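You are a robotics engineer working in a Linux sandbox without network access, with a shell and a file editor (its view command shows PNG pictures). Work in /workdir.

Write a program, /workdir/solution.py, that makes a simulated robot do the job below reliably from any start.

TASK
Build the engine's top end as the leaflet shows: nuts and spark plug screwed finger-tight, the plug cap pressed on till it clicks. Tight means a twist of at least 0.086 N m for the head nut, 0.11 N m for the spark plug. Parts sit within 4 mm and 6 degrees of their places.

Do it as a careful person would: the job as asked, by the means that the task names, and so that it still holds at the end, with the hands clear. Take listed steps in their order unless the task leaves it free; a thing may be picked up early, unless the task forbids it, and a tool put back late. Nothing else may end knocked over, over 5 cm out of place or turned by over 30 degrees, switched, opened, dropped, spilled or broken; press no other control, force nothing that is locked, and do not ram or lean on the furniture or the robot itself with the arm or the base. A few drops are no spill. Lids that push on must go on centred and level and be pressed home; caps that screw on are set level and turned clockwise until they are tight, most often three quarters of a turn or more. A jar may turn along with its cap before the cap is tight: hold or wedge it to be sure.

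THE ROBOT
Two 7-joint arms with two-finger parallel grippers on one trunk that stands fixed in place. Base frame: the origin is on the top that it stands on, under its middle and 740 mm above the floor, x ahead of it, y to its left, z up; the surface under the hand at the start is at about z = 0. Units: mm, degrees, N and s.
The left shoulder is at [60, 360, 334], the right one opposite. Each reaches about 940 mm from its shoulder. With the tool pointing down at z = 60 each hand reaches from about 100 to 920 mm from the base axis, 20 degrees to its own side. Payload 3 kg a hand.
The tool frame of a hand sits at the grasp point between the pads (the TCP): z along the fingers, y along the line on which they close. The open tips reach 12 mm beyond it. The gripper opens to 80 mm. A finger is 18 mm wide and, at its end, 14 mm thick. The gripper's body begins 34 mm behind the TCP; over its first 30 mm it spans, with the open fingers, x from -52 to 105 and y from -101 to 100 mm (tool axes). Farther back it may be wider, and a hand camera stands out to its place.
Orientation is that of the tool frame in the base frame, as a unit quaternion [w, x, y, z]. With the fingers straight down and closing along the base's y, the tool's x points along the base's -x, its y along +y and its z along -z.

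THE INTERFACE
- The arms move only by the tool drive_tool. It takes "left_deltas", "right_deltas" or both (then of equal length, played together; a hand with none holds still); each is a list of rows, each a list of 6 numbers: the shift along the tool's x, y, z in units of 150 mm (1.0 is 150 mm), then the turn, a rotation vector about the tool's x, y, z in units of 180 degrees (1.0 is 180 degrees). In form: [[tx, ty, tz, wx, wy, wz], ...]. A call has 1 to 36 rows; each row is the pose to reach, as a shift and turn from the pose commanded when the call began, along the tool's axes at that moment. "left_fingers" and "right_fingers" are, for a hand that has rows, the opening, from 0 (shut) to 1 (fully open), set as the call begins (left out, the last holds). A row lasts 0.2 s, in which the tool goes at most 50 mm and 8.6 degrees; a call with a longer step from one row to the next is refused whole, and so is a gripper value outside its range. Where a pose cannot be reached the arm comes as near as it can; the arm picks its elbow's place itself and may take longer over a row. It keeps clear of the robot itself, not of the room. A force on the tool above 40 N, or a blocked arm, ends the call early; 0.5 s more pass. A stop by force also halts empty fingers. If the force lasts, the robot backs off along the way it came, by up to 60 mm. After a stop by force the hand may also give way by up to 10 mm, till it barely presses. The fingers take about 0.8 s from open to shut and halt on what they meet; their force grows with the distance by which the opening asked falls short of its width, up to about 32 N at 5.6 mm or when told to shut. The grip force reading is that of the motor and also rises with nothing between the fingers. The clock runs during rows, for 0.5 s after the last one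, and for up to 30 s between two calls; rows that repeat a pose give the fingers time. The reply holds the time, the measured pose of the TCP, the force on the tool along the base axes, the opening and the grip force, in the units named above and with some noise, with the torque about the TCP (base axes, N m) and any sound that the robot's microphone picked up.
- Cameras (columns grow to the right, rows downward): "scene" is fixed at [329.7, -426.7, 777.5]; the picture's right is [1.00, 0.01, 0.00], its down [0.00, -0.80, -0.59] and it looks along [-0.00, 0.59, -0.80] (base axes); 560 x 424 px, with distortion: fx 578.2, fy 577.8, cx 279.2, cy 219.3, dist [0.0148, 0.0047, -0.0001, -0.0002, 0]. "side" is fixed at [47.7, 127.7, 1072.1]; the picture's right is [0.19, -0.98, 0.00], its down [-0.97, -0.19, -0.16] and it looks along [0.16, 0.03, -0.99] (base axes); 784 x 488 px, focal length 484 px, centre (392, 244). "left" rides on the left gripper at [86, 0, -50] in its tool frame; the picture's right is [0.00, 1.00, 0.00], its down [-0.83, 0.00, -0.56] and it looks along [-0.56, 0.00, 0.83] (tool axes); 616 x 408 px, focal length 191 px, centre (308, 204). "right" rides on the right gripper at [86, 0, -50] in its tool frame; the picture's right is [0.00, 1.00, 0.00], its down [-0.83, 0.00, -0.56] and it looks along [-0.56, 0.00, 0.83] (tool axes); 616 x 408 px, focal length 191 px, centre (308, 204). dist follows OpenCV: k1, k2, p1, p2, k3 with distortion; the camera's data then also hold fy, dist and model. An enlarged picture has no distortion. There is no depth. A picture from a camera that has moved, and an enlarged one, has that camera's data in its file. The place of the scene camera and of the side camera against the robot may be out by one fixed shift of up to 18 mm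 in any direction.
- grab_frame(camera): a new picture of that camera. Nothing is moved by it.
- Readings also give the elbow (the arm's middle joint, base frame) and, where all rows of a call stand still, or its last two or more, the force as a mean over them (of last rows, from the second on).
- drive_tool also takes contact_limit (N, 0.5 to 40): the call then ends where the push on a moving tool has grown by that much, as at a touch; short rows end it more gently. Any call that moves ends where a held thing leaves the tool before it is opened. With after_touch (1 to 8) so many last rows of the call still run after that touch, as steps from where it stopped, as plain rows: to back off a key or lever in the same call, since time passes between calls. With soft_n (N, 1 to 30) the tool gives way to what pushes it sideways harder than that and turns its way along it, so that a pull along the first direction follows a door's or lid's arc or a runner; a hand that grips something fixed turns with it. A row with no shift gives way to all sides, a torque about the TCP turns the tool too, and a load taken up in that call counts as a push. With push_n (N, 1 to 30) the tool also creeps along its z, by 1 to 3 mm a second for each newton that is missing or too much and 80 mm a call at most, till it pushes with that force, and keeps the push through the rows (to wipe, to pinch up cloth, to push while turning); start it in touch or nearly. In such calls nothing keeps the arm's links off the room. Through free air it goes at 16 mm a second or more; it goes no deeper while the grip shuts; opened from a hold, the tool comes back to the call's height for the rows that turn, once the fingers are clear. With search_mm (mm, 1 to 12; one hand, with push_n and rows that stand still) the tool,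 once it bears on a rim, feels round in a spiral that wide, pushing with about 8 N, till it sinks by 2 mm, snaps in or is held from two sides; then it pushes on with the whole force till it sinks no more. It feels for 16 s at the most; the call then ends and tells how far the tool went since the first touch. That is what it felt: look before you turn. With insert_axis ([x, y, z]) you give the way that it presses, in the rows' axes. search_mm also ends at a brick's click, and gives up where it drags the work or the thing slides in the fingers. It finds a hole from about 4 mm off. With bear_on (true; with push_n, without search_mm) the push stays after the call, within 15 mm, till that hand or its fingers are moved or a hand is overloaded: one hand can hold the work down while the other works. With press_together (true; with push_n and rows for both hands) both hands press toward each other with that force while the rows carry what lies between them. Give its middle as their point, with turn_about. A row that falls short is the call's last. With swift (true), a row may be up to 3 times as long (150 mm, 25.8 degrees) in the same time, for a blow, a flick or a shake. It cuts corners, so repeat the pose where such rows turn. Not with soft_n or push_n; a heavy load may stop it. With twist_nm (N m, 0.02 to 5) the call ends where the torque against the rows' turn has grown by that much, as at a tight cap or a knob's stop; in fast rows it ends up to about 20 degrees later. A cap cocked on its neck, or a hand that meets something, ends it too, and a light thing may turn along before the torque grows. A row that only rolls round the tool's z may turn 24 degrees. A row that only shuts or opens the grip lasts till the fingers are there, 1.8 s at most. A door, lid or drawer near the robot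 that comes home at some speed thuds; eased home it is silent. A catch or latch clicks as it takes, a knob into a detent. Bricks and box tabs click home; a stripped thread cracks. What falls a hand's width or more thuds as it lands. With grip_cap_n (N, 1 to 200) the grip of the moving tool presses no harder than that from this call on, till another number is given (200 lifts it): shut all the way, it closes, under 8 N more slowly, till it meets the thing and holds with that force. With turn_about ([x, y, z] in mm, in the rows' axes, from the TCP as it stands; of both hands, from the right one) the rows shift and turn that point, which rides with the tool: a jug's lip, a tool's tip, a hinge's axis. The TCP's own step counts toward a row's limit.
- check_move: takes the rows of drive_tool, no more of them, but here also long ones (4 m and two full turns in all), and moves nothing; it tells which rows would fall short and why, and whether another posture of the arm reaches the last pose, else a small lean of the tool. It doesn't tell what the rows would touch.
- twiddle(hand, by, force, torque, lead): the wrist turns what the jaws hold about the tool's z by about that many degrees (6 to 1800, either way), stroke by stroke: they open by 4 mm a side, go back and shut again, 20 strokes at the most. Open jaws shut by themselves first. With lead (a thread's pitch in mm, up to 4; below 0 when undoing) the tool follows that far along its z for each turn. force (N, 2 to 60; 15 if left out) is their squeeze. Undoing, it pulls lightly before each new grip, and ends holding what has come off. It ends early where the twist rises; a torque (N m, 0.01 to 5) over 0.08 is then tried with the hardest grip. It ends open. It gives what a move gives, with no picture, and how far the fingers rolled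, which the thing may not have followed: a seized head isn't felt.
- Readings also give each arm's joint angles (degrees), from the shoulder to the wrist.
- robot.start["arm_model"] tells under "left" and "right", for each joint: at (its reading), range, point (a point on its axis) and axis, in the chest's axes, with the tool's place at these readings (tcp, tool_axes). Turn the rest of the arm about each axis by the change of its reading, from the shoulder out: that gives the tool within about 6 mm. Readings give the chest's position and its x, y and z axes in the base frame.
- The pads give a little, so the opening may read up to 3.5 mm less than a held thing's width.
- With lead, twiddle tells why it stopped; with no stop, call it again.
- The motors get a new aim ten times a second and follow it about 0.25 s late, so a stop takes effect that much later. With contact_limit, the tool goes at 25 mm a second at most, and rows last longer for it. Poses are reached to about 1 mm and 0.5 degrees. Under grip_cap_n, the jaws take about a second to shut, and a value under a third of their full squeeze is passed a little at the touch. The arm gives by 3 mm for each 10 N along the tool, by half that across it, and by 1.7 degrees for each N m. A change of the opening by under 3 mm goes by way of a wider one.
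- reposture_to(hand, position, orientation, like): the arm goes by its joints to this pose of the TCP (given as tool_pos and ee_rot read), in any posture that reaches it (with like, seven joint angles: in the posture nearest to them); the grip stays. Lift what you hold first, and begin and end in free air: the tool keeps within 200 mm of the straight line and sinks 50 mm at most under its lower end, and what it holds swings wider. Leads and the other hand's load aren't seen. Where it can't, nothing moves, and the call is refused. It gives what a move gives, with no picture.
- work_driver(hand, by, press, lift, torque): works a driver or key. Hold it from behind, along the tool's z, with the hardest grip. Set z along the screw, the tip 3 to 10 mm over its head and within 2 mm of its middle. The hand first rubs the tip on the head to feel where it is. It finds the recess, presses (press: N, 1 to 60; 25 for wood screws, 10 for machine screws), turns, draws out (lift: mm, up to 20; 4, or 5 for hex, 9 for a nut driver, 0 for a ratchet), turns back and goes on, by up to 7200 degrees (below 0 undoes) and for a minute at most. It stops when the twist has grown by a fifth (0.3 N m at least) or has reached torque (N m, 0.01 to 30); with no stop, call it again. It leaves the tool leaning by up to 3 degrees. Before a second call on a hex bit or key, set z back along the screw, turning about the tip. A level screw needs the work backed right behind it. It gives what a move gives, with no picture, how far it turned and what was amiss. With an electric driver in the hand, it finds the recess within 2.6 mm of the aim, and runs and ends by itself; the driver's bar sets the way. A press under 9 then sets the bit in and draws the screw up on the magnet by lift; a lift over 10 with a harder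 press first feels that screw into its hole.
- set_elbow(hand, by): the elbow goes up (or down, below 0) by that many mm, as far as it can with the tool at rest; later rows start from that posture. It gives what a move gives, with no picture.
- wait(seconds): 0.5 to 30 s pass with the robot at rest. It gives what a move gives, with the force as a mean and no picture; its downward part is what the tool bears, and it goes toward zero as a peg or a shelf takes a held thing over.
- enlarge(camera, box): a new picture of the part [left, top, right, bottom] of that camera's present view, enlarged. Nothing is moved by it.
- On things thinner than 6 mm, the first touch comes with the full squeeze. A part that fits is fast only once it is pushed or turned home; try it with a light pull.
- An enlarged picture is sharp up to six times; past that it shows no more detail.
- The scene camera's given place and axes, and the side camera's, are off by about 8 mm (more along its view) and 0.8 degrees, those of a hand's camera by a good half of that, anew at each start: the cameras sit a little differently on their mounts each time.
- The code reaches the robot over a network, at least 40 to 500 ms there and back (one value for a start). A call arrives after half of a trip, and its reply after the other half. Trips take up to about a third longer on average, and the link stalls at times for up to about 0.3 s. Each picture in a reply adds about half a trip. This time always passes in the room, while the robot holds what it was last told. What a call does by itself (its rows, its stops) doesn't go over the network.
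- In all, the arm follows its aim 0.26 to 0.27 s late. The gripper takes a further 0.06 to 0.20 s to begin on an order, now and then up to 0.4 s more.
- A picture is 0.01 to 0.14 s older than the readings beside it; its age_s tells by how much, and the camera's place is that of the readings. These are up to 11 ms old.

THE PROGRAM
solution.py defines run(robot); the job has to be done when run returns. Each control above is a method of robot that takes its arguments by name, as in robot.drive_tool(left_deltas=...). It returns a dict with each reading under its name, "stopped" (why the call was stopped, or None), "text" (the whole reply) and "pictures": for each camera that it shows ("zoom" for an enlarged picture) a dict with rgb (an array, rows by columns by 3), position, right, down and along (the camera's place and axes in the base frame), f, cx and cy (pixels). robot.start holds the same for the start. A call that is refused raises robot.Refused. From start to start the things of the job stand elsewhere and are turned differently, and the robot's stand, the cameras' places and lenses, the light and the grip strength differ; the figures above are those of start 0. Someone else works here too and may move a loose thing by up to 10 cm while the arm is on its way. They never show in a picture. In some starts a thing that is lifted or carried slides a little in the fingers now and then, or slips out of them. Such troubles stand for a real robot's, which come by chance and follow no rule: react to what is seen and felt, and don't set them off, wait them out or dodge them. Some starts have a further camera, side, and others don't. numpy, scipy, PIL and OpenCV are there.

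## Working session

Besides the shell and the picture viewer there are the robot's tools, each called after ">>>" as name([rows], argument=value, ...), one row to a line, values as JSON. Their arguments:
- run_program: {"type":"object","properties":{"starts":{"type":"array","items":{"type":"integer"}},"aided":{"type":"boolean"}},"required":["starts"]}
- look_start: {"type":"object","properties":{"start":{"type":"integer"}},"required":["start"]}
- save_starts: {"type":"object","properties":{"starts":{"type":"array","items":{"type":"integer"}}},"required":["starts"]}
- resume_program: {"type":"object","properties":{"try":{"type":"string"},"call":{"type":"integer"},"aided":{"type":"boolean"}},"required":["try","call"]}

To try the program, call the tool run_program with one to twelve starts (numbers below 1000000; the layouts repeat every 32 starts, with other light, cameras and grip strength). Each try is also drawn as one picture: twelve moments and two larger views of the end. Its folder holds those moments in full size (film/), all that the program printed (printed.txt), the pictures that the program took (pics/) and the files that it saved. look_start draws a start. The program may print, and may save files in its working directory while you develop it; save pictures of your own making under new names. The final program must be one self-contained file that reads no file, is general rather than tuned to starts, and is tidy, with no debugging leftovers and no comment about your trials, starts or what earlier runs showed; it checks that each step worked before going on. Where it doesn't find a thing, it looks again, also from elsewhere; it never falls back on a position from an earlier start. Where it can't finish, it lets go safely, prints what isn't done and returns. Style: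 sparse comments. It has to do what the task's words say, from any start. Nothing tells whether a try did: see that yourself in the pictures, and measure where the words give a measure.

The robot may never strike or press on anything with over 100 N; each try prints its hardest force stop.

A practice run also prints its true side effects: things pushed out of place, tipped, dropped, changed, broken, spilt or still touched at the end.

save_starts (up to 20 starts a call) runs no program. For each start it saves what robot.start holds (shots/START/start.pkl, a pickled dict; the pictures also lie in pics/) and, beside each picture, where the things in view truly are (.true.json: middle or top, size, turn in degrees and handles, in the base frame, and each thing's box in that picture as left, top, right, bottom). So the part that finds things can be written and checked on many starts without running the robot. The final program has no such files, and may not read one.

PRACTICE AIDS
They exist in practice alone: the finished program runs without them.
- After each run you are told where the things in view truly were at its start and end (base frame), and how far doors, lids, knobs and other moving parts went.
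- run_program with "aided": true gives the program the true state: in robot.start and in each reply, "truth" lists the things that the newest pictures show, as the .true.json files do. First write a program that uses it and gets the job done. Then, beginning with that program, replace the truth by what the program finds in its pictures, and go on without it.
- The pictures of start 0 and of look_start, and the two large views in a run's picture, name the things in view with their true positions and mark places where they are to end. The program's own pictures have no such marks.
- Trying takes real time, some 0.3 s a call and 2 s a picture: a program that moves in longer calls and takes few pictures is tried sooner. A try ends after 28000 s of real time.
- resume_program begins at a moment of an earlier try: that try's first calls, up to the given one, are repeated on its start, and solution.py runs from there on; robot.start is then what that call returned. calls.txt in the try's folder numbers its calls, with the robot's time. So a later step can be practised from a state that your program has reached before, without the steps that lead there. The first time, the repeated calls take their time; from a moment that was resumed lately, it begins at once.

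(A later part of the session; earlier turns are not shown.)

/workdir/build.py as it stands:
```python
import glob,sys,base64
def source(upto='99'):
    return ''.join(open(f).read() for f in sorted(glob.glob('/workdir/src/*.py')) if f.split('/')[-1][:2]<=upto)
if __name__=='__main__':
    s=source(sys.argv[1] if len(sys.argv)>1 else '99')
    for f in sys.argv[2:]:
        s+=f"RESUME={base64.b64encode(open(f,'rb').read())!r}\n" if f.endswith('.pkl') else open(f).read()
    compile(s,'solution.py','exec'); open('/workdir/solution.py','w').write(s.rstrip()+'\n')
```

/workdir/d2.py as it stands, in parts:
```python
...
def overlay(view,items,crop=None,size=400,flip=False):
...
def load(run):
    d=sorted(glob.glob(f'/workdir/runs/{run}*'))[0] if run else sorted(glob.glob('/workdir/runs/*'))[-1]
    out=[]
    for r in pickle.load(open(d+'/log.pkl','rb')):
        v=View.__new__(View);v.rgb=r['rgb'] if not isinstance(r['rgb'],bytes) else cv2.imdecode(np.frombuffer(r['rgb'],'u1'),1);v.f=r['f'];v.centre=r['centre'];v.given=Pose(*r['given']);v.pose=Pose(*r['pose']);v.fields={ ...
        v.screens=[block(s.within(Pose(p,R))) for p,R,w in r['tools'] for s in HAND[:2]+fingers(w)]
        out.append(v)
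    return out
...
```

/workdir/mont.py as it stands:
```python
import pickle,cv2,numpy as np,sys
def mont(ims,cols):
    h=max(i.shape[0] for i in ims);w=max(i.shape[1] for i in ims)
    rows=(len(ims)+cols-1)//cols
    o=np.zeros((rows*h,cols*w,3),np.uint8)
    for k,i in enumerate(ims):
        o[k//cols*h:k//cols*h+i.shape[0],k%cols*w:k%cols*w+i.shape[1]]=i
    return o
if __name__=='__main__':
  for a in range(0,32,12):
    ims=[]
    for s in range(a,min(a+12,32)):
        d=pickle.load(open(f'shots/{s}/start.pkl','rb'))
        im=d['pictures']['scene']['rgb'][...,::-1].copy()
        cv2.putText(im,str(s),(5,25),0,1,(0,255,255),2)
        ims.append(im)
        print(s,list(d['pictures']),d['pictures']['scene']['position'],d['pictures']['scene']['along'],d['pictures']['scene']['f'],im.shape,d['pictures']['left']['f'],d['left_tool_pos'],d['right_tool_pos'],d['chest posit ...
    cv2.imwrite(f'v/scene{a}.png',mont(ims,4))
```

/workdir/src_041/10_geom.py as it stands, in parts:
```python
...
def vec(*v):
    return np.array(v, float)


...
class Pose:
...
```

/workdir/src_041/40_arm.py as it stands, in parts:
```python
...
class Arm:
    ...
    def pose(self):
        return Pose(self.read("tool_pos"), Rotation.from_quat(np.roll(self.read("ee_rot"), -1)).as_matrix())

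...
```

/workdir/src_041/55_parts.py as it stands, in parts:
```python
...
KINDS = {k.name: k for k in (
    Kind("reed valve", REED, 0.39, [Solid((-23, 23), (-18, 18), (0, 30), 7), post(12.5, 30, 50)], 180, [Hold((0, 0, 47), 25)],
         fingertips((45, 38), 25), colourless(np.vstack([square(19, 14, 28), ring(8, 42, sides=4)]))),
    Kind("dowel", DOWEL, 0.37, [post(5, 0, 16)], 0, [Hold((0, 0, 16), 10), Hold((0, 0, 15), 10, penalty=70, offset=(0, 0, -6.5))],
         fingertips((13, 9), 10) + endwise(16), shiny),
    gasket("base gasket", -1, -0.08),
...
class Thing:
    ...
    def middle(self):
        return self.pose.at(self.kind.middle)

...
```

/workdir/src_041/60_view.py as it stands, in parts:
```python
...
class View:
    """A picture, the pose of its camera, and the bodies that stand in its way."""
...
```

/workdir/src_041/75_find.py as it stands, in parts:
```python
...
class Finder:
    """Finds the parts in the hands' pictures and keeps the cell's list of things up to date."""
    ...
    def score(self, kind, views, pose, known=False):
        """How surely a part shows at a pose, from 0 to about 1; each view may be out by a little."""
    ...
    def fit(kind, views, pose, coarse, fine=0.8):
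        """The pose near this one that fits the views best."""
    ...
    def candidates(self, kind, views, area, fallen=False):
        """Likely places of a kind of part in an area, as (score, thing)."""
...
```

View /workdir/v/a.png

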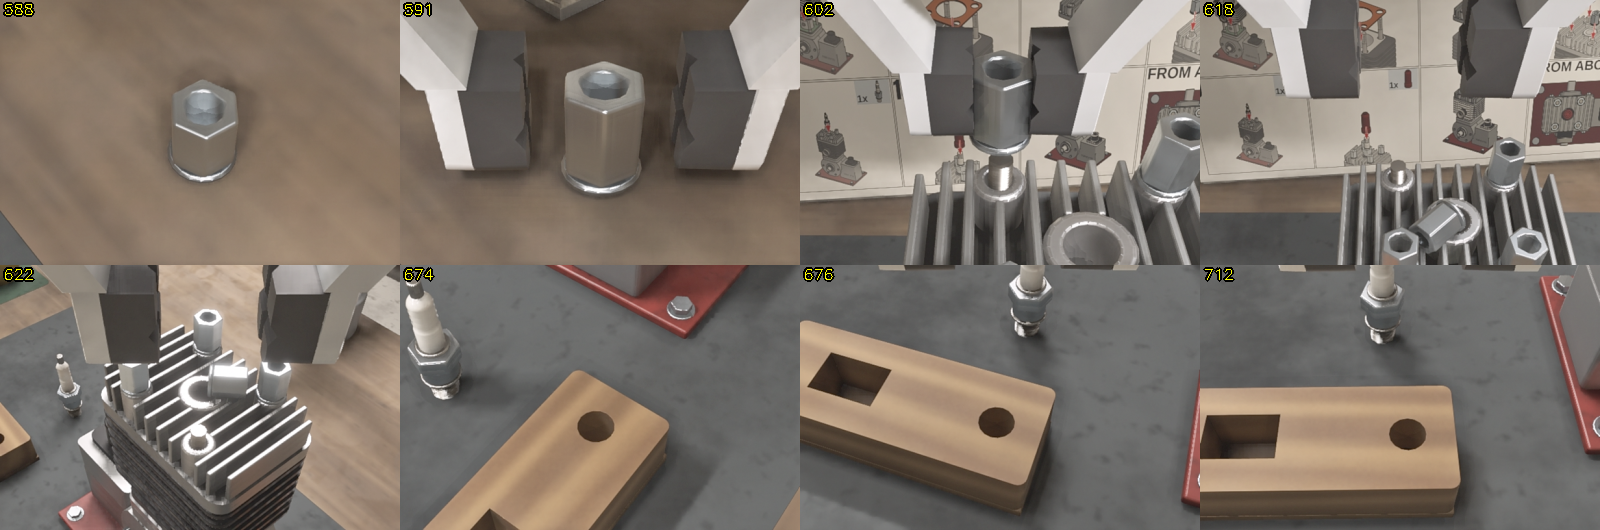

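View /workdir/v/b.png

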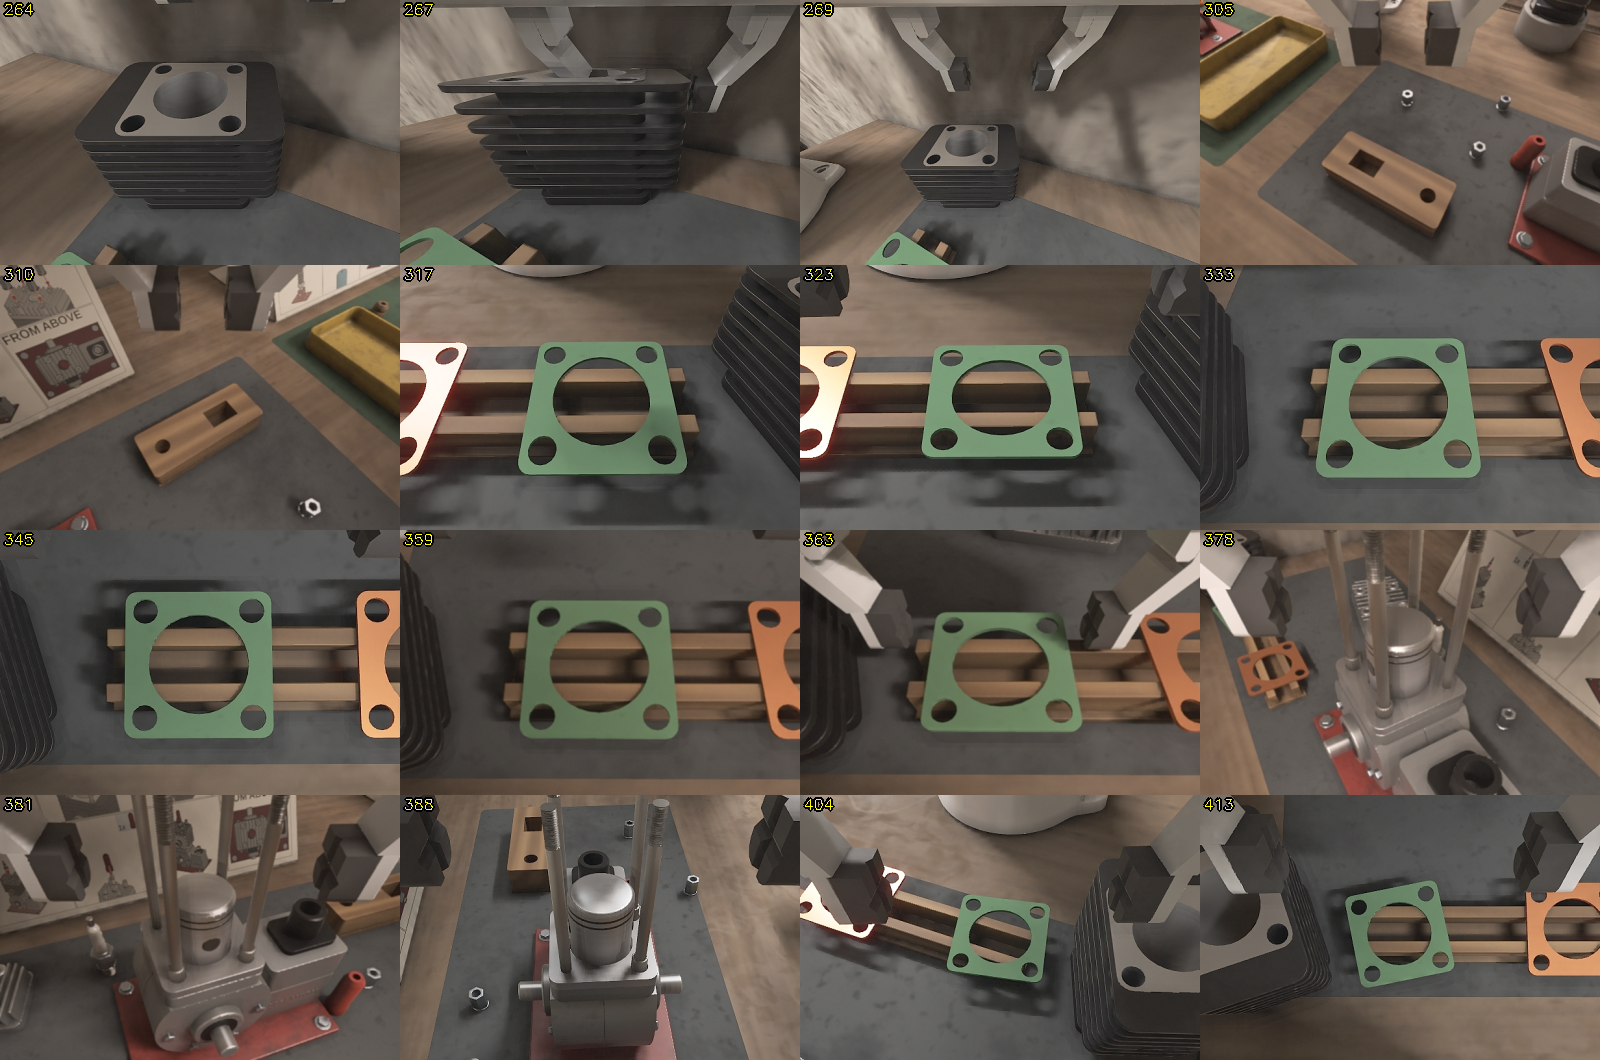

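```bash
cd /workdir && cat > q8.py <<'E'
from d2 import *
import json,sys
def V(run,n):
    f=glob.glob(f'runs/{run}/pics/{n:03d}_*.png')[0];d=json.load(open(f[:-4]+'.json'));d['rgb']=cv2.imread(f)[...,::-1].copy();return View(d)
class C:
    engine=Pose((320,155,0));things=[];arms=[];wanted=list(KINDS)
    def solids(s,*a): return []
    def screened(s,v,*a): return v
F=Finder(C())
if __name__=='__main__':
  ims=[]
  if sys.argv[1]=='a':
    k=KINDS['reed valve'];print(sorted({round(p.tilt) for p in k.fallen}),len(k.fallen))
    for n in (110,112,117,122):
        v=V('041_start306',n);f=sorted(F.candidates(k,[v],vec(142,68)[:,None]+(-45,45),True),key=lambda f:-f[0])
        print(n,[(round(s,2),round(t.pose.tilt),t.middle.round(),k.looks(v,t.pose,k.shape)) for s,t in f],flush=True)
        ims.append(overlay(v,[(k.shape,f[0][1].pose)],crop=1.8))
  else:
    k=KINDS['barrel']
    for n in (264,267,269):
        v=V('041_start320',n);f=sorted(F.candidates(k,[v],vec(-77,350)[:,None]+(-45,45)),key=lambda f:-f[0])
        print(n,v.pose.p,[(round(s,2),round(t.pose.yaw),t.middle.round()) for s,t in f],flush=True)
        if n==264: P=f[0][1].pose
        p=F.fit(k,[v],P,2);print('  known',F.score(k,[v],p,True),p.p)
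        ims.append(overlay(v,[(k.shape,p)],crop=1.5))
  cv2.imwrite(f'v/{sys.argv[1]}.png',mont(ims,4))
E
export OMP_NUM_THREADS=1; (python3 q8.py a > qa.txt 2>&1 & python3 q8.py b > qb.txt 2>&1; wait); cat qa.txt qb.txt; python3 -c "
import cv2,numpy as np
a,b=cv2.imread('v/a.png'),cv2.imread('v/b.png');w=max(a.shape[1],b.shape[1]);cv2.imwrite('v/c.png',np.vstack([np.pad(x,((0,0),(0,w-x.shape[1]),(0,0))) for x in (a,b)]))"; grep -h -B3 -A3 "twiddle.*\(nothing\|no \|left\|gone\)" runs/03[5-8]*/log.txt | cut -c1-250 | head -30; grep -h "twiddle" runs/03[5-8]*/log.txt | sed 's/^\[[^]]*\] twiddle [-0-9.]* //; s/\[.*//; s/[0-9.]\+/N/g' | sort | uniq -c; sed -n '/^\[59[0-9] /,/^\[63[0-9] /p' runs/038_start271/log.txt | cut -c1-200
```

```text
[59, 65, 72, 90, 106, 118, 126, 180] 420
110 [(np.float64(0.63), 55, array([458., 218.,  16.]), np.True_), (np.float64(0.28), 178, array([486., 260.,  24.]), np.True_), (np.float64(0.18), 120, array([462., 205.,  22.]), np.True_)]
112 [(np.float64(0.71), 56, array([465., 217.,  16.]), np.True_), (np.float64(0.25), 123, array([491., 264.,  23.]), np.True_), (np.float64(0.23), 177, array([474., 224.,  25.]), np.True_)]
117 [(np.float64(0.72), 55, array([470., 227.,  17.]), np.True_), (np.float64(0.28), 91, array([502., 188.,  18.]), np.True_), (np.float64(0.27), 120, array([474., 211.,  23.]), np.True_)]
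122 [(np.float64(0.83), 57, array([458., 229.,  18.]), np.True_), (np.float64(0.36), 72, array([495., 213.,  22.]), np.True_), (np.float64(0.31), 113, array([461., 216.,  23.]), np.True_)]
264 [309.7 424.3 147. ] [(np.float64(0.77), -159, array([246., 502.,  34.])), (np.float64(0.13), -158, array([218., 491.,  33.])), (np.float64(0.11), 162, array([260., 518.,  33.]))]
  known 0.903825414702927 [245.86 501.29   0.8 ]
267 [309.4 424.7  76.7] [(np.float64(0.24), -153, array([244., 519.,  33.])), (np.float64(0.24), -172, array([255., 463.,  33.])), (np.float64(0.16), -153, array([241., 501.,  33.]))]
  known 0.3123027412705968 [243.9  506.68   0.96]
269 [310.2 425.3 146.4] [(np.float64(0.85), -159, array([246., 502.,  33.])), (np.float64(0.33), -159, array([228., 495.,  33.])), (np.float64(0.12), -154, array([286., 520.,  33.]))]
  known 0.9832505133657108 [245.79 501.51   0.6 ]
[599 1438s p71] in hand [ 0.09 -0.18  0.42] [ 1.05 -0.   -2.5 ] 0.89 12.50
[599 1438s p71] host [ 0.22 -0.1   0.22] 0.40 [ -0.56  -0.89 169.  ]
[610 1452s p71] fed 0 -0.27 [-0.36 -1.06 -7.27] [-1.67 -1.99  5.29]
[611 1468s p71] NOTE twiddle the grip shut on nothing ['heard: thud']
[611 1468s p71] twiddle 0.00 the grip shut on nothing [-21.18 -24.93 196.03] [ 0.13 -0.09 -0.01] [ 44.6   8.7  19.6 127.1  -4.1  44.3 -90.6] [60.]
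[615 1473s p72] inspect nut [-0.16 -0.13  0.07] [1.  0.5 1. ] 0.50 [ 0.5   0.5   0.5   0.48  0.42  0.33  0.28  0.15 -0.01 -0.07 -0.07]
[617 1478s p73] inspect nut [-0.33 -0.34 -0.34] [-1. -1.  4.] 0.34 [ 0.17  0.18  0.26  0.31  0.33  0.34  0.16 -0.07 -0.33 -0.45 -0.24]
[617 1478s p73] search nut [-23. -23. 202.]
      1 
     75  
      1 the grip shut on nothing 
     43 the twist at the wrist rose to the torque asked for 
[591 1425s p70] gripped 12.50 [ 0.73  0.12 -0.29] [ 0.32 -0.43 16.99]
[599 1438s p71] in hand [ 0.09 -0.18  0.42] [ 1.05 -0.   -2.5 ] 0.89 12.50
[599 1438s p71] host [ 0.22 -0.1   0.22] 0.40 [ -0.56  -0.89 169.  ]
[610 1452s p71] fed 0 -0.27 [-0.36 -1.06 -7.27] [-1.67 -1.99  5.29]
[611 1468s p71] NOTE twiddle the grip shut on nothing ['heard: thud']
[611 1468s p71] twiddle 0.00 the grip shut on nothing [-21.18 -24.93 196.03] [ 0.13 -0.09 -0.01] [ 44.6   8.7  19.6 127.1  -4.1  44.3 -90.6] [60.]
[615 1473s p72] inspect nut [-0.16 -0.13  0.07] [1.  0.5 1. ] 0.50 [ 0.5   0.5   0.5   0.48  0.42  0.33  0.28  0.15 -0.01 -0.07 -0.07]
[617 1478s p73] inspect nut [-0.33 -0.34 -0.34] [-1. -1.  4.] 0.34 [ 0.17  0.18  0.26  0.31  0.33  0.34  0.16 -0.07 -0.33 -0.45 -0.24]
[617 1478s p73] search nut [-23. -23. 202.]
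[666 1591s p81] examined nut [-166.23  -94.97    7.73] 2 [('nut', np.float64(0.82), 92), ('nut', np.float64(0.21), 93), ('nut', np.float64(0.15), 0), ('nut', np.float64(0.15), 94)]
[666 1591s p81] found nut 0.82 [-166.45  -94.82    7.87] 92.12 None
[666 1591s p81] survey [('plug cap', -164.0, 81.0, 25.0, 0, 0.9), ('spark plug', -140.0, -319.0, 36.0, 0, 0.71), ('nut', -76.0, -205.0, 8.0, 0, 0.97), ('nut', -166.0, -95.0, 8.0, 92, 0.82)] missing []
[666 1591s p81] searched [(-76.0, -205.0, 8.0, 0, 0.97), (-166.0, -95.0, 8.0, 92, 0.82)] cpu 252
[666 1591s p81] take nut right 0.00 [ 0. -0. 17.] 27 [ -75.92 -204.53   -0.51] 0.00
[671 1602s p82] confirm nut [0.95 0.95] [ 2.02  1.73 -0.04]
[674 1607s p83] confirm nut [0.81] [-0.02 -0.07  0.23]
[676 1610s p83] gripped 12.60 [ 0.33 -0.19  0.79] [ 0.01  0.96 16.89]
[683 1622s p84] in hand [ 0.01 -0.21 -0.7 ] [0.1  0.35 0.38] 1.17 12.60
[683 1622s p84] host [-0.74  0.15 -0.32] 0.39 [ -0.56  -0.89 169.  ]
[692 1633s p84] fed 0 -0.14 [ 1.38 -0.56 -7.14] [ 1.64 -0.93  5.36]
[693 1693s p84] twiddle 1000.00  [-23.38 -23.25 196.16] [ 0.34 -0.33 -0.14] [ 51.1   8.9  13.6 126.5  -4.4  44.9 107.3] [34.01]
[694 1763s p84] twiddle 1070.00  [-22.71 -23.86 192.46] [-0.16 -0.63  0.06] [ 44.6   9.7  20.2 126.5  -6.7  44.9  99.7] [39.46]
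[695 1786s p84] twiddle 87.00 the twist at the wrist rose to the torque asked for [-23.02 -23.51 191.76] [ 0.64 -0.93  0.66] [ 31.4  11.2  33.5 126.1  -9.9  45.7 -35.2] [37.14]
[700 1794s p85] inspect nut [ 0.26 -0.35  0.13] [-0.5  0.  -0. ] 1.14 [1.14 1.14 1.13 0.9  0.73 0.48 0.12 0.02 0.12 0.27 0.32]
[700 1794s p85]   sits [-0.02  0.37  0.  ] -1.02
[700 1794s p85] truth [('ad nut', -166.0, -95.0, 8.0, -125.0, 90), ('ad nut', -22.0, -23.0, 203.0, 47.0, 0), ('ad nut', 24.0, -23.0, 203.0, -11.0, 0), ('ad nut', -22.0, 23.0, 203.0, -175.0, 0)]
[700 1794s p85] checkpoint 10
[700 1794s p85] ===== nut real 2148 cpu 254 mem 253
[700 1794s p85] take nut right 18.51 [-9.39  3.28  8.81] 32 [-159.05  -99.93    8.2 ] 92.12
[705 1834s p86] confirm nut [0.9 0.9] [ 0.15  0.1  -0.03]
[708 1838s p87] confirm nut [1.04] [ 0.02  0.06 -0.35]
[710 1842s p87] gripped 17.90 [-1.16 -0.43  0.26] [-1.85 -9.07 10.03]
[713 1846s p88] in hand [-0.64 -0.51 -0.18] [ 0.31 -1.43  0.43] 1.31 17.90
[722 1858s p88] set down [-133.21 -184.98    6.65] [ 0.97 -0.32  4.48]
[724 1861s p88] take nut right 18.51 [-10.13   3.68   8.78] 32 [-132.4  -184.47    7.37] 92.12
[727 1894s p89] confirm nut [0.88 0.88] [-0.2  -0.61  0.05]
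[730 1898s p90] confirm nut [1.12] [-0.07  0.07 -0.37]
[732 1902s p90] gripped 17.90 [ 0.27 -0.32  0.78] [-1.72 -8.79 10.93]
[738 1915s p91] in hand [ 0.19 -0.28  0.08] [ 0.02 -0.34  0.4 ] 1.08 17.90
[747 1927s p91] set down [  18.71 -369.29    6.31] [-0.69 -0.41  3.56]
[749 1930s p91] take nut left 2.67 [-7.58  4.25  8.86] 32 [  19.51 -368.79    7.37] 92.12
[757 1978s p92] confirm nut [1. 1.] [-0.9  -0.22 -0.05]
[760 1983s p93] confirm nut [0.88] [ 0.21 -0.01  0.26]
[762 1986s p93] gripped 17.80 [-0.05 -0.5   2.9 ] [-0.22  8.2   9.03]
[765 1990s p94] in hand [0.32 0.37 0.15] [-0.2   0.78  0.04] 1.11 17.80
[774 2002s p94] set down [ -21.25 -269.74    7.66] [ 0.44 -0.33  3.75]
[776 2005s p94] take nut left 2.67 [-7.58  4.25  8.86] 32 [ -21.25 -269.74    7.37] 92.12
[779 2038s p95] confirm nut [1.03 1.03] [ 0.31 -0.07 -0.23]
[782 2043s p96] confirm nut [0.95] [-0.02  0.04 -0.05]
[784 2046s p96] gripped 17.60 [-0.56 -0.73  0.55] [-0.76  8.43  8.45]
[787 2050s p97] in hand [0.15 0.   0.28] [ 0.47 -1.01 -0.87] 0.86 17.60
[796 2062s p97] set down [  19.26 -369.19    7.55] [0.17 0.02 3.12]
[798 2065s p97] take nut left 2.67 [-7.58  4.25  8.86] 32 [  19.26 -369.19    7.37] 92.12
[801 2098s p98] confirm nut [1.01 1.01] [ 0.12 -0.56 -0.25]
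[804 2103s p99] confirm nut [0.89] [0.11 0.03 0.15]
[806 2106s p99] gripped 17.50 [-0.03 -0.08  0.72] [-0.69  8.51  8.9 ]
[809 2110s p100] in hand [ 0.1   0.47 -0.04] [-0.3   1.13  0.21] 1.11 17.50
[818 2122s p100] set down [ -20.8  -269.75    7.44] [-1.77  1.98  5.3 ]
[820 2125s p100] take nut left 2.67 [-7.58  4.25  8.86] 32 [ -20.8  -269.75    7.37] 92.12
[823 2158s p101] confirm nut [1.01 1.01] [ 0.42 -0.4  -0.19]
[826 2162s p102] confirm nut [0.95] [ 0.01  0.15 -0.11]
[828 2166s p102] gripped 17.90 [ 0.93 -1.12  0.  ] [-0.88  8.39  8.83]
[831 2170s p103] in hand [-0.29  0.09  0.1 ] [ 0.15 -0.9   0.11] 0.93 17.90
[839 2181s p103] set down [  19.83 -369.13    7.7 ] [ 0.41 -1.99  2.64]
[841 2184s p103] take nut left 2.67 [-7.58  4.25  8.86] 32 [  19.83 -369.13    7.37] 92.12
[844 2216s p104] confirm nut [0.98 0.98] [ 0.84 -0.55 -0.22]
[847 2221s p105] confirm nut [0.84] [-0.03 -0.01 -0.02]
[849 2224s p105] gripped 17.90 [ 1.01 -0.29  0.54] [-0.12  8.5   8.99]
[852 2228s p106] in hand [-0.27  0.71 -0.4 ] [-0.39  0.75  0.18] 1.05 17.90
[861 2240s p106] set down [ -19.42 -269.25    7.78] [-0.11  0.52  2.89]
[863 2244s p106] take nut left 2.67 [-7.58  4.25  8.86] 32 [ -19.42 -269.25    7.37] 92.12
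[866 2277s p107] confirm nut [1.01 1.01] [-0.15  0.06 -0.25]
[869 2282s p108] confirm nut [0.9] [-0.1   0.08 -0.23]
[871 2285s p108] gripped 17.70 [ 0.49  0.02 -0.21] [-0.66  7.78  9.38]
[874 2289s p109] in hand [-0.34  0.61 -0.1 ] [-0.35 -0.97  0.88] 0.97 17.70
[883 2301s p109] set down [  19.21 -370.17    7.34] [-0.64  0.37  3.23]
[885 2304s p109] take nut left 2.67 [-7.58  4.25  8.86] 32 [  19.21 -370.17    7.37] 92.12
[888 2336s p110] confirm nut [0.99 0.99] [ 1.88 -0.01 -0.28]
[891 2341s p111] confirm nut [0.91] [ 0.36 -0.12  0.45]
[893 2344s p111] gripped 17.70 [-0.34 -0.63  0.63] [-0.63  8.23  8.45]
[896 2348s p112] in hand [0.02 0.42 0.08] [ 0.32 -0.74 -0.02] 1.06 17.70
[905 2360s p112] set down [ -19.67 -270.37    7.74] [0.45 0.06 2.81]
[907 2363s p112] take nut left 2.67 [-7.58  4.25  8.86] 32 [ -19.67 -270.37    7.37] 92.12
[910 2396s p113] confirm nut [1.01 1.01] [ 0.2   0.02 -0.15]
[913 2400s p114] confirm nut [0.95] [ 0.09 -0.    0.11]
[915 2404s p114] gripped 17.80 [-0.25 -0.04  0.31] [-0.08  8.23  9.21]
[918 2408s p115] in hand [-0.18  0.2   0.07] [ 0.15 -0.98 -0.05] 0.93 17.80
[927 2420s p115] set down [  19.24 -370.05    8.02] [-1.02 -0.41  2.77]
[929 2423s p115] take nut left 2.67 [-7.58  4.25  8.86] 32 [  19.24 -370.05    7.37] 92.12
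[932 2456s p116] confirm nut [1. 1.] [ 0.38 -0.42 -0.27]
[935 2460s p117] confirm nut [0.87] [0.16 0.05 0.25]
[937 2463s p117] gripped 17.70 [-0.22  0.19  0.47] [-0.6   8.21  8.91]
[940 2467s p118] in hand [0.31 0.66 0.13] [-0.31  0.88 -0.1 ] 1.05 17.70
[949 2479s p118] set down [ -20.64 -270.97    7.17] [-0.16 -0.09  3.54]
[951 2483s p118] take nut left 2.67 [-7.58  4.25  8.86] 32 [ -20.64 -270.97    7.37] 92.12
[954 2515s p119] confirm nut [1.03 1.03] [-0.07  0.15 -0.22]
[957 2520s p120] confirm nut [0.89] [-0.1  -0.14 -0.03]
[959 2524s p120] gripped 17.70 [-0.26  0.61  0.54] [-0.56  6.78 10.  ]
[962 2528s p121] in hand [0.01 0.19 0.05] [ 0.17 -0.64 -0.04] 0.97 17.70
[972 2541s p121] set down [  20.19 -371.67    7.06] [-1.37  0.3   4.64]
[974 2544s p121] TROUBLE the nut could not be picked up
[974 2544s p121] take nut left 2.67 [-7.58  4.25  8.86] 32 [  20.19 -371.67    7.37] 92.12
[977 2577s p122] confirm nut [0.98 0.98] [ 0.8  -0.12 -0.18]
[980 2582s p123] confirm nut [0.87] [ 0.35 -0.11  0.29]
[982 2585s p123] gripped 17.80 [ 0.43  0.2  -0.56] [-1.12  7.01  8.39]
[985 2589s p124] in hand [-0.27  0.25 -0.1 ] [-0.25  0.52  0.64] 1.17 17.80
[995 2602s p124] set down [ -19.78 -271.41    7.42] [-0.44  2.22  4.99]
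[997 2606s p124] take nut left 2.67 [-7.58  4.25  8.86] 32 [ -19.78 -271.41    7.37] 92.12
[1000 2638s p125] confirm nut [0.97 0.97] [ 0.41 -0.32 -0.22]
[1003 2643s p126] confirm nut [0.91] [0.04 0.03 0.  ]
[1005 2646s p126] gripped 17.90 [-0.44 -0.48 -0.61] [-0.83  6.71  8.87]
[1008 2650s p127] in hand [-0.04 -0.01 -0.15] [ 0.26  1.45 -0.13] 0.90 17.90
[1021 2667s p127] set down [  19.3  -371.72    7.76] [-0.57 -1.21  3.79]
[1023 2671s p127] take nut left 2.67 [-7.58  4.25  8.86] 32 [  19.3  -371.72    7.37] 92.12
[1026 2704s p128] confirm nut [0.99 0.99] [ 0.33 -0.52 -0.24]
[1029 2708s p129] confirm nut [0.8] [ 0.03  0.05 -0.08]
[1031 2712s p129] gripped 17.80 [-0.27  0.09 -0.31] [-0.91  6.51  7.58]
[1034 2716s p130] in hand [ 0.09  0.03 -0.06] [0.25 1.27 0.05] 1.11 17.80
[1042 2727s p130] set down [ -20.54 -271.35    7.39] [-0.85  0.87  3.18]
[1044 2730s p130] take nut left 2.67 [-7.58  4.25  8.86] 32 [ -20.54 -271.35    7.37] 92.12
[1047 2762s p131] confirm nut [1. 1.] [ 0.38 -0.79 -0.22]
[1050 2767s p132] confirm nut [0.93] [ 0.01  0.1  -0.16]
[1052 2770s p132] gripped 17.70 [-0.95 -0.33  0.98] [-0.25  6.56  8.1 ]
[1055 2775s p133] in hand [-0.16 -0.08 -0.17] [ 0.33 -0.7  -0.61] 0.98 17.70
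[1064 2786s p133] set down [  20.9  -371.94    7.8 ] [-0.38 -1.7   3.42]
[1066 2790s p133] take nut left 2.67 [-7.58  4.25  8.86] 32 [  20.9  -371.94    7.37] 92.12
[1069 2823s p134] confirm nut [1.03 1.03] [ 0.29 -0.35 -0.15]
[1071 2827s p134] blocked [ 0.98 -2.77 -0.88] [0.62 0.8  0.02]
[1072 2829s p134] take nut left 1.65 [-7.18  4.14  8.91] 32 [  21.19 -372.3     7.21] 91.64
[1078 2874s p135] confirm nut [0.96 0.96] [-0.55  0.19 -0.  ]
[1081 2878s p136] confirm nut [0.94] [-0.06  0.02  0.07]
[1083 2882s p136] gripped 17.50 [0.92 0.2  0.82] [ 0.27 -8.89  8.06]
[1086 2886s p137] in hand [ 0.17 -0.48  0.53] [ 0.14 -0.44 -0.61] 0.97 17.50
[1096 2899s p137] set down [ -20.4  -268.94    7.15] [-1.41  1.15  5.87]
[1098 2902s p137] take nut left 1.65 [-7.04  4.06  8.91] 32 [ -20.4  -268.94    7.37] 91.64
[1101 2935s p138] confirm nut [1.01 1.01] [-0.73 -0.28 -0.07]
[1104 2940s p139] confirm nut [1.] [ 0.04  0.15 -0.11]
[1106 2943s p139] gripped 17.70 [-0.31 -0.25 -0.23] [ 0.95 -9.23  8.1 ]
[1109 2947s p140] in hand [-0.59 -0.19 -0.2 ] [ 0.09 -1.29  0.02] 0.98 17.70
[1117 2958s p140] set down [  19.75 -369.77    7.97] [-1.48 -0.18  3.08]
[1119 2961s p140] take nut left 1.65 [-7.04  4.06  8.91] 32 [  19.75 -369.77    7.37] 91.64
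[1122 2994s p141] confirm nut [1.04 1.04] [-0.24  0.05 -0.11]
[1125 2998s p142] confirm nut [0.96] [ 0.4  -0.07 -0.52]
[1127 3002s p142] gripped 17.60 [ 0.12 -0.38  2.28] [-0.14 -7.45  8.96]
[1130 3006s p143] in hand [ 0.29 -0.61  0.25] [ 0.3  -0.21 -0.38] 0.96 17.60
[1140 3019s p143] set down [ -20.25 -270.04    6.75] [ 0.32 -0.29  2.73]
[1142 3022s p143] take nut left 1.65 [-7.04  4.06  8.91] 32 [ -20.25 -270.04    7.37] 91.64
[1145 3055s p144] confirm nut [1. 1.] [-0.88  0.36  0.  ]
[1148 3060s p145] confirm nut [0.99] [ 0.23 -0.03 -0.31]
[1150 3063s p145] gripped 17.70 [-0.98  0.31  0.43] [ 0.54 -7.61  8.23]
[1153 3067s p146] in hand [ 0.01 -0.09  0.14] [ 0.04 -0.8   0.44] 0.97 17.70
[1163 3080s p146] set down [  18.74 -369.32    7.31] [-0.77  0.85  4.42]
[1165 3084s p146] take nut left 1.65 [-7.04  4.06  8.91] 32 [  18.74 -369.32    7.37] 91.64
[1168 3116s p147] confirm nut [1.03 1.02] [-0.54 -0.62 -0.05]
[1171 3121s p148] confirm nut [0.98] [ 0.13  0.11 -0.29]
[1173 3125s p148] gripped 17.80 [0.33 0.65 0.22] [ 0.76 -8.52  8.3 ]
[1176 3129s p149] in hand [-0.1  -0.53  0.24] [ 0.13 -1.08 -0.44] 0.91 17.80
[1188 3145s p149] set down [ -20.64 -270.15    7.22] [0.08 1.55 4.58]
[1190 3148s p149] take nut left 1.65 [-7.04  4.06  8.91] 32 [ -20.64 -270.15    7.37] 91.64
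[1193 3180s p150] confirm nut [1.06 1.07] [-0.2  -0.03  0.03]
[1196 3185s p151] confirm nut [0.97] [ 0.34 -0.16 -0.48]
[1198 3188s p151] gripped 17.80 [ 0.08 -0.35  0.68] [-0.62 -7.47  7.74]
[1201 3192s p152] in hand [ 0.24 -0.54  0.33] [ 0.19 -0.59  0.11] 0.97 17.80
[1210 3204s p152] set down [  19.61 -370.44    6.85] [-1.87  0.85  4.45]
[1212 3208s p152] take nut left 1.65 [-7.04  4.06  8.91] 32 [  19.61 -370.44    7.37] 91.64
[1215 3240s p153] confirm nut [0.99 0.99] [-0.67  0.28 -0.09]
[1218 3245s p154] confirm nut [0.95] [ 0.3   0.2  -0.59]
[1220 3248s p154] gripped 17.60 [-0.27  0.05  0.55] [ 0.3  -7.99  7.06]
[1223 3252s p155] in hand [-0.12 -0.3   0.17] [ 0.15 -0.94 -0.54] 0.97 17.60
[1231 3263s p155] set down [ -21.64 -270.28    7.13] [-0.76  1.44  2.71]
[1233 3266s p155] TROUBLE the nut could not be picked up
[1233 3266s p155] take nut left 1.65 [-7.04  4.06  8.91] 32 [ -21.64 -270.28    7.37] 91.64
[1236 3299s p156] confirm nut [1.01 1.01] [-0.44 -0.06  0.04]
[1239 3304s p157] confirm nut [0.98] [ 0.41  0.04 -0.65]
[1241 3307s p157] gripped 17.70 [ 0.14 -0.16  1.41] [-0.2  -7.37  7.37]
[1244 3311s p158] in hand [-0.25 -0.31  0.4 ] [ 0.18 -1.13 -0.1 ] 1.04 17.70
[1253 3324s p158] set down [  18.92 -370.36    6.98] [-0.71 -0.22  3.38]
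[1255 3326s p158] take nut left 1.65 [-7.04  4.06  8.91] 32 [  18.92 -370.36    7.37] 91.64
[1258 3359s p159] confirm nut [1.02 1.02] [-1.51 -0.65  0.01]
[1261 3364s p160] confirm nut [0.98] [ 0.35  0.23 -0.75]
[1263 3367s p160] gripped 18.10 [-0.01 -1.12 -0.52] [-0.26 -7.56  8.27]
[1266 3371s p161] in hand [-0.41 -0.48 -0.55] [ 0.54 -0.47 -0.83] 1.07 18.10
[1274 3382s p161] set down [ -20.97 -270.17    7.57] [-0.85  0.29  3.29]
[1276 3385s p161] take nut left 1.65 [-7.04  4.06  8.91] 32 [ -20.97 -270.17    7.37] 91.64
[1279 3418s p162] confirm nut [1.   0.99] [-1.18 -0.17 -0.07]
[1282 3423s p163] confirm nut [0.97] [ 0.17 -0.11 -0.28]
[1284 3426s p163] gripped 17.90 [-0.35 -0.51 -0.51] [-0.83 -7.31  7.78]
[1287 3430s p164] in hand [ 0.08 -0.16  0.28] [-0.   -0.89  0.39] 0.99 17.90
[1295 3441s p164] set down [  19.13 -370.76    7.02] [-1.49 -0.16  2.68]
[1297 3444s p164] take nut left 1.65 [-7.04  4.06  8.91] 32 [  19.13 -370.76    7.37] 91.64
[1300 3476s p165] confirm nut [1.01 1.01] [-1.12 -0.08 -0.1 ]
[1303 3481s p166] confirm nut [0.92] [ 0.07 -0.09 -0.07]
[1305 3484s p166] gripped 17.50 [-0.29  0.34  0.08] [-0.98 -7.45  7.36]
[1308 3489s p167] in hand [ 0.12 -0.15  0.33] [-0.14 -0.66  0.48] 1.05 17.50
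[1317 3501s p167] set down [ -21.61 -270.99    7.25] [ 1.81 -0.11  2.87]
[1319 3504s p167] take nut left 1.65 [-7.04  4.06  8.91] 32 [ -21.61 -270.99    7.37] 91.64
[1319 3504s p167] truth [('ad nut', -22.0, -262.0, 8.0, 177.0, 90), ('ad nut', -22.0, -23.0, 203.0, 47.0, 0), ('ad nut', 24.0, -23.0, 203.0, -11.0, 0), ('ad nut', -22.0, 23.0, 203.0, -175.0, 0)]
[1319 3504s p167] Traceback (most recent call last):
  File "solution.py", line 2295, in run
    job.build()
    ~~~~~~~~~^^
  File "solution.py", line 2145, in build
    thing = self.mount(seat)
  File "solution.py", line 2249, in mount
    try: return _mount(self,seat)
                ~~~~~~^^^^^^^^^^^
  File "solution.py", line 2123, in mount
    fast = self.attempt(seat, thing)
  File "solution.py", line 2104, in attempt
    arm = (self.smooth_down if seat.hangs else self.regrip)(seat, thing) if thing else self.bring(seat)
                                                                                       ~~~~~~~~~~^^^^^^
  File "solution.py", line 1951, in bring
    arm, goal = self.fetch(seat)
                ~~~~~~~~~~^^^^^^
  File "solution.py", line 1918, in fetch
    if not any(self.hands.relocate(thing) for thing in things):
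           ~~~^^^^^^^^^^^^^^^^^^^^^^^^^^^^^^^^^^^^^^^^^^^^^^^^
  File "solution.py", line 1918, in <genexpr>
    if not any(self.hands.relocate(thing) for thing in things):
               ~~~~~~~~~~~~~~~~~~~^^^^^^^
  File "solution.py", line 1828, in relocate
    if self.take(arm, thing, grip):
       ~~~~~~~~~^^^^^^^^^^^^^^^^^^
  File "solution.py", line 2258, in take
    ok=_take(self,arm,thing,grip)
  File "solution.py", line 1679, in take
    if not (self.hover(arm, thing.pose @ grip.pose, grip.opening) and self.check_place(arm, thing, views, 8)
            ~~~~~~~~~~^^^^^^^^^^^^^^^^^^^^^^^^^^^^^^^^^^^^^^^^^^^
  File "solution.py", line 1616, in hover
    arm.grip(opening)
    ~~~~~~~~^^^^^^^^^
  File "solution.py", line 456, in grip
    return self.drive(np.zeros((1, 6)), opening, **options)
           ~~~~~~~~~~^^^^^^^^^^^^^^^^^^^^^^^^^^^^^^^^^^^^^^
  File "solution.py", line 426, in drive
    reply = self.cell.call("drive_tool", **options)
  File "solution.py", line 2307, in call2
    if time.time()-T0>LIMIT: LIMIT+=2000;raise RuntimeError("dev time limit")
                                         ^^^^^^^^^^^^^^^^^^^^^^^^^^^^^^^^^^^^
RuntimeError: dev time limit
```

View /workdir/v/c.png

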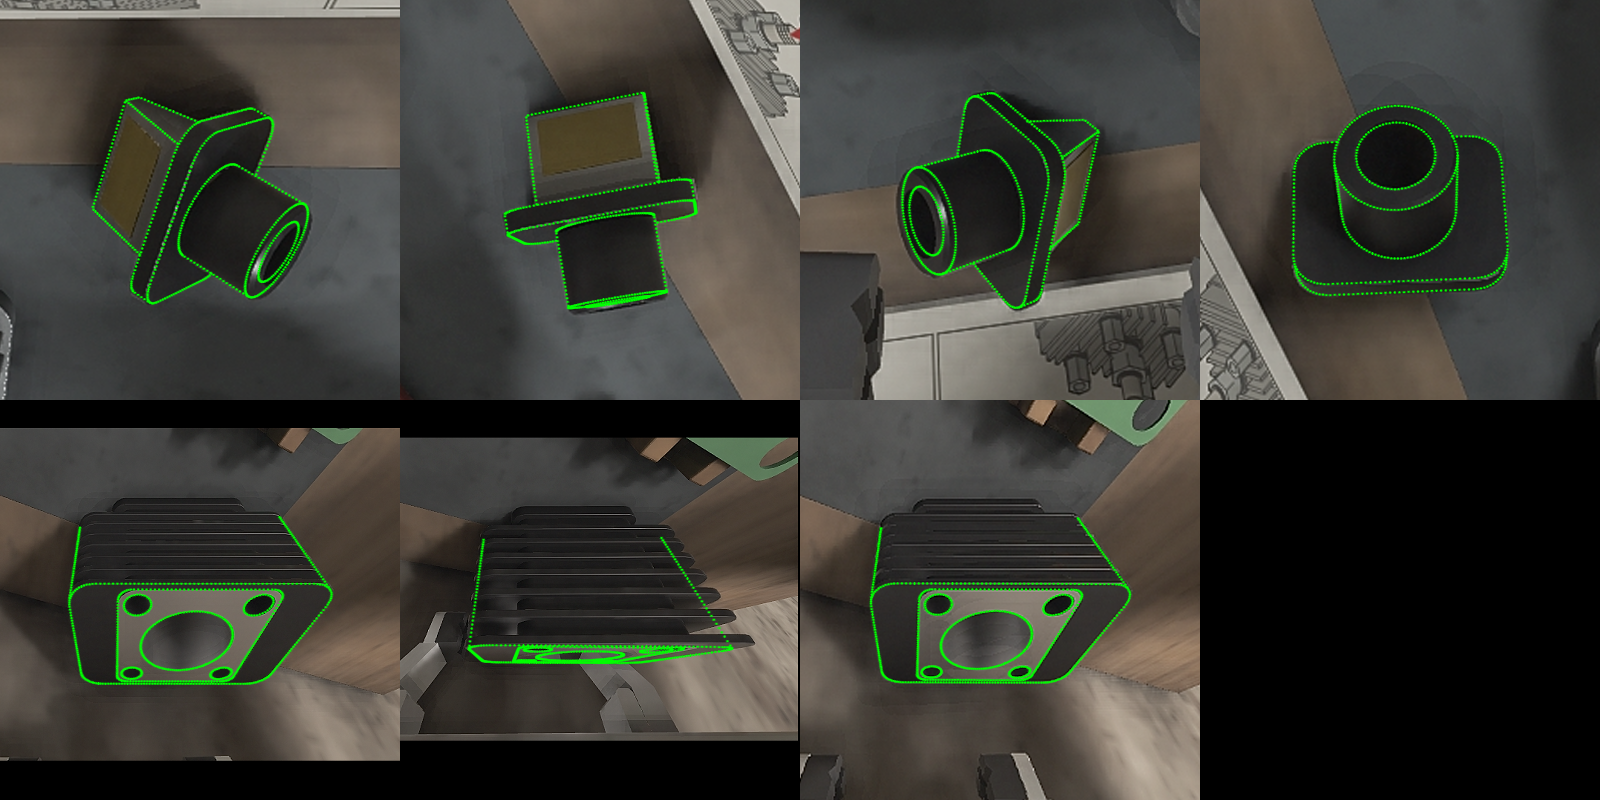

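```bash
cd /workdir && grep -h -A2 " pull " runs/0[2-4]*/log.txt | grep -E "pull|fed|twiddle" | cut -c1-130 | tail -24; echo; grep -h -B1 "twiddle" runs/03[3-8]*/log.txt | grep " fed " | awk '{$1=$2=$3="";print}' | cut -c1-70 | tail -32; grep -E "^(60[0-9]|610) " runs/038_start271/trace.txt | cut -c1-150;  grep -E "^(68[4-9]|69[0-2]) " runs/038_start271/trace.txt | cut -c1-150
```

```text
[930 1964s p81] pull False [ 0.58 -0.04 -0.15] 2.20
[519 919s p58] pull True [ 0.86  0.7  -3.33] 0.00
[520 920s p58] fed 0 1.11 [ 0.24  0.54 -5.89] [-0.94 -1.8   2.97]
[521 981s p58] twiddle 1020.00  [ 23.1  -22.67 196.12] [ 0.36  0.   -1.23] [ 48.6  11.4  11.9 122.3  -3.7  46.  102.9] [36.81]
[601 922s p70] pull False [0.1  0.6  0.67] 3.10
[604 925s p70] fed 1 0.28 [-0.24 -0.13 -6.72] [-0.2   0.9   6.47]
[643 1114s p74] pull False [-0.3   0.41  1.1 ] 3.00
[654 1123s p74] pull False [0.6  0.11 0.3 ] 1.90
[663 1130s p74] pull False [-2.2  -1.59  0.5 ] 1.70
[671 1136s p74] pull False [ 2.7  -2.49  1.  ] -0.10
[680 1143s p74] pull False [0.   0.21 0.3 ] 2.60
[689 1150s p74] pull False [-2.1   2.51 -0.4 ] 1.60
[698 1156s p74] pull False [-3.6  -2.39  0.3 ] 1.50
[708 1164s p74] pull False [0.   0.11 0.4 ] 3.00
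[717 1171s p74] pull False [ 1.3  -3.49 -1.1 ] 1.40
[725 1177s p74] pull False [ 3.1  -0.89 -0.7 ] 1.90
[732 1182s p74] pull False [ 0.3  -1.09  0.9 ] 2.70
[735 1185s p74] not fed 1.67
[739 1188s p74] pull False [ 0.8   4.41 -2.2 ] 1.90
[741 1561s p76] pull True [ 1.68  1.36 -2.55] 0.00
[742 1562s p76] fed 0 1.13 [-0.42 -0.   -5.87] [ 0.48 -2.44  6.35]
[743 1628s p76] twiddle 1000.00  [-21.93 -22.68 198.75] [ 0.88 -0.14  0.25] [137.   12.9 -68.3 129.8  15.2  46.4 118.7] [31.95]
[296 595s p46] pull True [ 0.8   1.38 -3.16] 0.00
[297 596s p46] fed 0 0.99 [ 0.8  -0.14 -6.01] [0.2  1.98 4.84]

   fed 0 0.49 [-0.12 -0.44 -6.51] [-0.76 -1.54 5.2 ]
   fed 10 1.14 [ 0.76 0.5 -10.26] [-0.61 -4.74 4.28]
   fed 0 0.03 [ 0.68 -0.41 -6.97] [-1.74 -5.25 5.31]
   fed 0 -0.13 [-0.05 -0.05 -7.13] [-0.88 -1.72 4.19]
   fed 0 -0.16 [ 0.12 -1.25 -7.16] [-0.99 -1.7 4.83]
   fed 0 -0.28 [ 0.61 -0.01 -7.28] [-2.17 -0.82 4.13]
   fed 1 0.08 [ 1.85 -0.06 -11.32] [-0.38 -1.03 4.67]
   fed 0 -0.31 [ 0.06 -0.14 -7.31] [ 0.07 -1.18 4.53]
   fed 1 0.52 [ 2.32 -0.38 -10.88] [-2.33 0.28 4.01]
   fed 0 0.14 [ 0.81 -0.07 -6.86] [-4.13 -2.85 4.05]
   fed 0 -0.03 [ 0.68 -0.19 -7.03] [-2.85 -1.38 5.26]
   fed 0 0.24 [ 0.26 0.71 -6.76] [-4. 3.2 5.45]
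   fed 1 0.60 [ 1.8 -0.6 -10.8] [0.05 1.62 5.44]
   fed 0 0.54 [-0.34 -0.69 -6.46] [ 0.42 -1.85 4.6 ]
   fed 0 -0.06 [ 0.3 -0.38 -7.06] [ 0.63 -1.85 5.02]
   fed 0 0.32 [ 1.13 -0.72 -6.68] [ 0.85 -2.78 4.39]
   fed 0 -0.11 [ 0.66 -0.51 -7.11] [-0.07 -2.05 4.61]
   fed 0 0.52 [ 0.32 0.1 -10.88] [-0.57 -0.76 5.65]
   fed 0 -0.29 [ 0.38 -0.01 -7.29] [-0.25 -0.53 5.32]
   fed 0 0.18 [-0.18 -0.4 -6.82] [-0.52 -2.24 5.24]
   fed 0 -0.71 [ 0.35 -0.56 -7.71] [-1.52 -1.89 6. ]
   fed 0 -0.65 [-0.53 -0.11 -7.65] [-1.34 0.64 5.2 ]
   fed 0 1.11 [ 1.68 0.34 -10.29] [-0.12 -1.19 5.38]
   fed 0 -0.17 [ 0.38 0.88 -7.17] [ 0.21 -3.77 5.37]
   fed 0 -0.55 [ 0.9 0.54 -7.55] [-0.64 -2.12 7.08]
   fed 0 -0.26 [ 0.47 -0.47 -7.26] [-0.48 -1.36 5.9 ]
   fed 0 -0.67 [ 1.43 -0.26 -7.67] [-0.33 -2.16 4.9 ]
   fed 0 0.56 [ 0.92 0.29 -10.84] [-2.47 -2.97 5.03]
   fed 0 -0.76 [-0.14 -0.31 -7.76] [-0.68 -1.99 5.28]
   fed 0 -0.18 [ 0.43 0.25 -7.18] [-0.77 -1.98 4.41]
   fed 0 -0.27 [-0.36 -1.06 -7.27] [-1.67 -1.99 5.29]
   fed 0 -0.14 [ 1.38 -0.56 -7.14] [ 1.64 -0.93 5.36]
601 nut lower 1.2 0 [-22.97 -22.64 205.43] 30.0 [-0.47  0.51  0.63] [0.43 0.11 0.19] [ 0.   -0.01  0.03]
602 nut lower 1.2 0 [-23.07 -22.34 204.43] 30.0 [-0.57  0.81  0.83] [ 0.23  0.41 -0.21] [0.02 0.02 0.  ]
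603 nut lower 1.2 0 [-22.17 -22.34 203.03] 29.9 [0.33 0.81 0.63] [-0.17 -0.39  0.29] [ 0.01 -0.04  0.01]
604 nut lower 1.2 0 [-22.17 -22.54 200.63] 29.9 [ 0.33  0.61 -0.57] [-0.47  0.51 -0.51] [-0.02 -0.01  0.01]
605 nut lower 1.2 0 [-23.37 -22.84 199.43] 30.0 [-0.87  0.31 -0.57] [-0.07  0.31  0.19] [ 0.   -0.02 -0.03]
606 nut lower 1.2 0 [-23.17 -22.74 199.13] 29.9 [-0.67  0.41  0.33] [0.63 0.41 0.49] [-0.01  0.    0.02]
607 nut lower 1.2 0 [-23.07 -22.64 199.13] 29.9 [-0.57  0.51  1.53] [-0.47 -1.09  1.49] [0.   0.   0.01]
608 nut lower 3.1 1 [-23.07 -22.64 199.13] 29.9 [-0.57  0.51  0.  ] [-0.37  0.01  0.69] [ 0.01  0.   -0.01]
609 nut lower 1.2 0 [-22.3  -22.23 198.83] 29.9 [0.23 0.91 0.9 ] [-0.17 -0.69  2.09] [-0.01  0.01 -0.03]
610 nut lower 1.0 0 [-22.17 -22.14 198.73] 29.9 [0.33 1.01 1.77] [-1.67 -1.99  5.29] [-0.04  0.03 -0.02]
685 nut lower 1.2 0 [-23.81 -22.25 204.35] -0.1 [ 0.18  0.98 -0.44] [-0.96 -1.33  0.16] [ 0.01 -0.03 -0.01]
686 nut lower 1.2 0 [-24.01 -22.25 203.45] -0.1 [ 0.12  1.18 -0.14] [ 0.34 -0.13  0.16] [ 0.01 -0.01 -0.01]
687 nut lower 1.2 0 [-24.71 -22.65 202.25] -0.1 [-0.58  0.78 -0.14] [-0.56 -0.13  0.66] [ 0.   -0.02 -0.02]
688 nut lower 1.2 0 [-24.21 -22.75 201.15] -0.1 [-0.08  0.68 -0.04] [ 0.04  0.37 -0.14] [-0.03  0.01  0.  ]
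689 nut lower 1.2 0 [-24.41 -22.65 200.05] -0.1 [-0.28  0.78  0.06] [-0.46 -0.53 -0.14] [0.   0.   0.01]
690 nut lower 1.2 0 [-24.11 -22.35 199.25] -0.1 [0.02 1.08 0.46] [-0.56  0.37 -0.44] [ 0.01  0.   -0.01]
691 nut lower 1.2 0 [-22.68 -22.44 198.86] -0.1 [1.42 0.98 1.26] [3.34 0.67 2.36] [ 0.01 -0.04 -0.04]
692 nut lower 0.9 0 [-22.68 -22.44 198.86] -0.1 [0.92 0.88 2.14] [ 1.64 -0.93  5.36] [-0.04 -0.02 -0.02]
```

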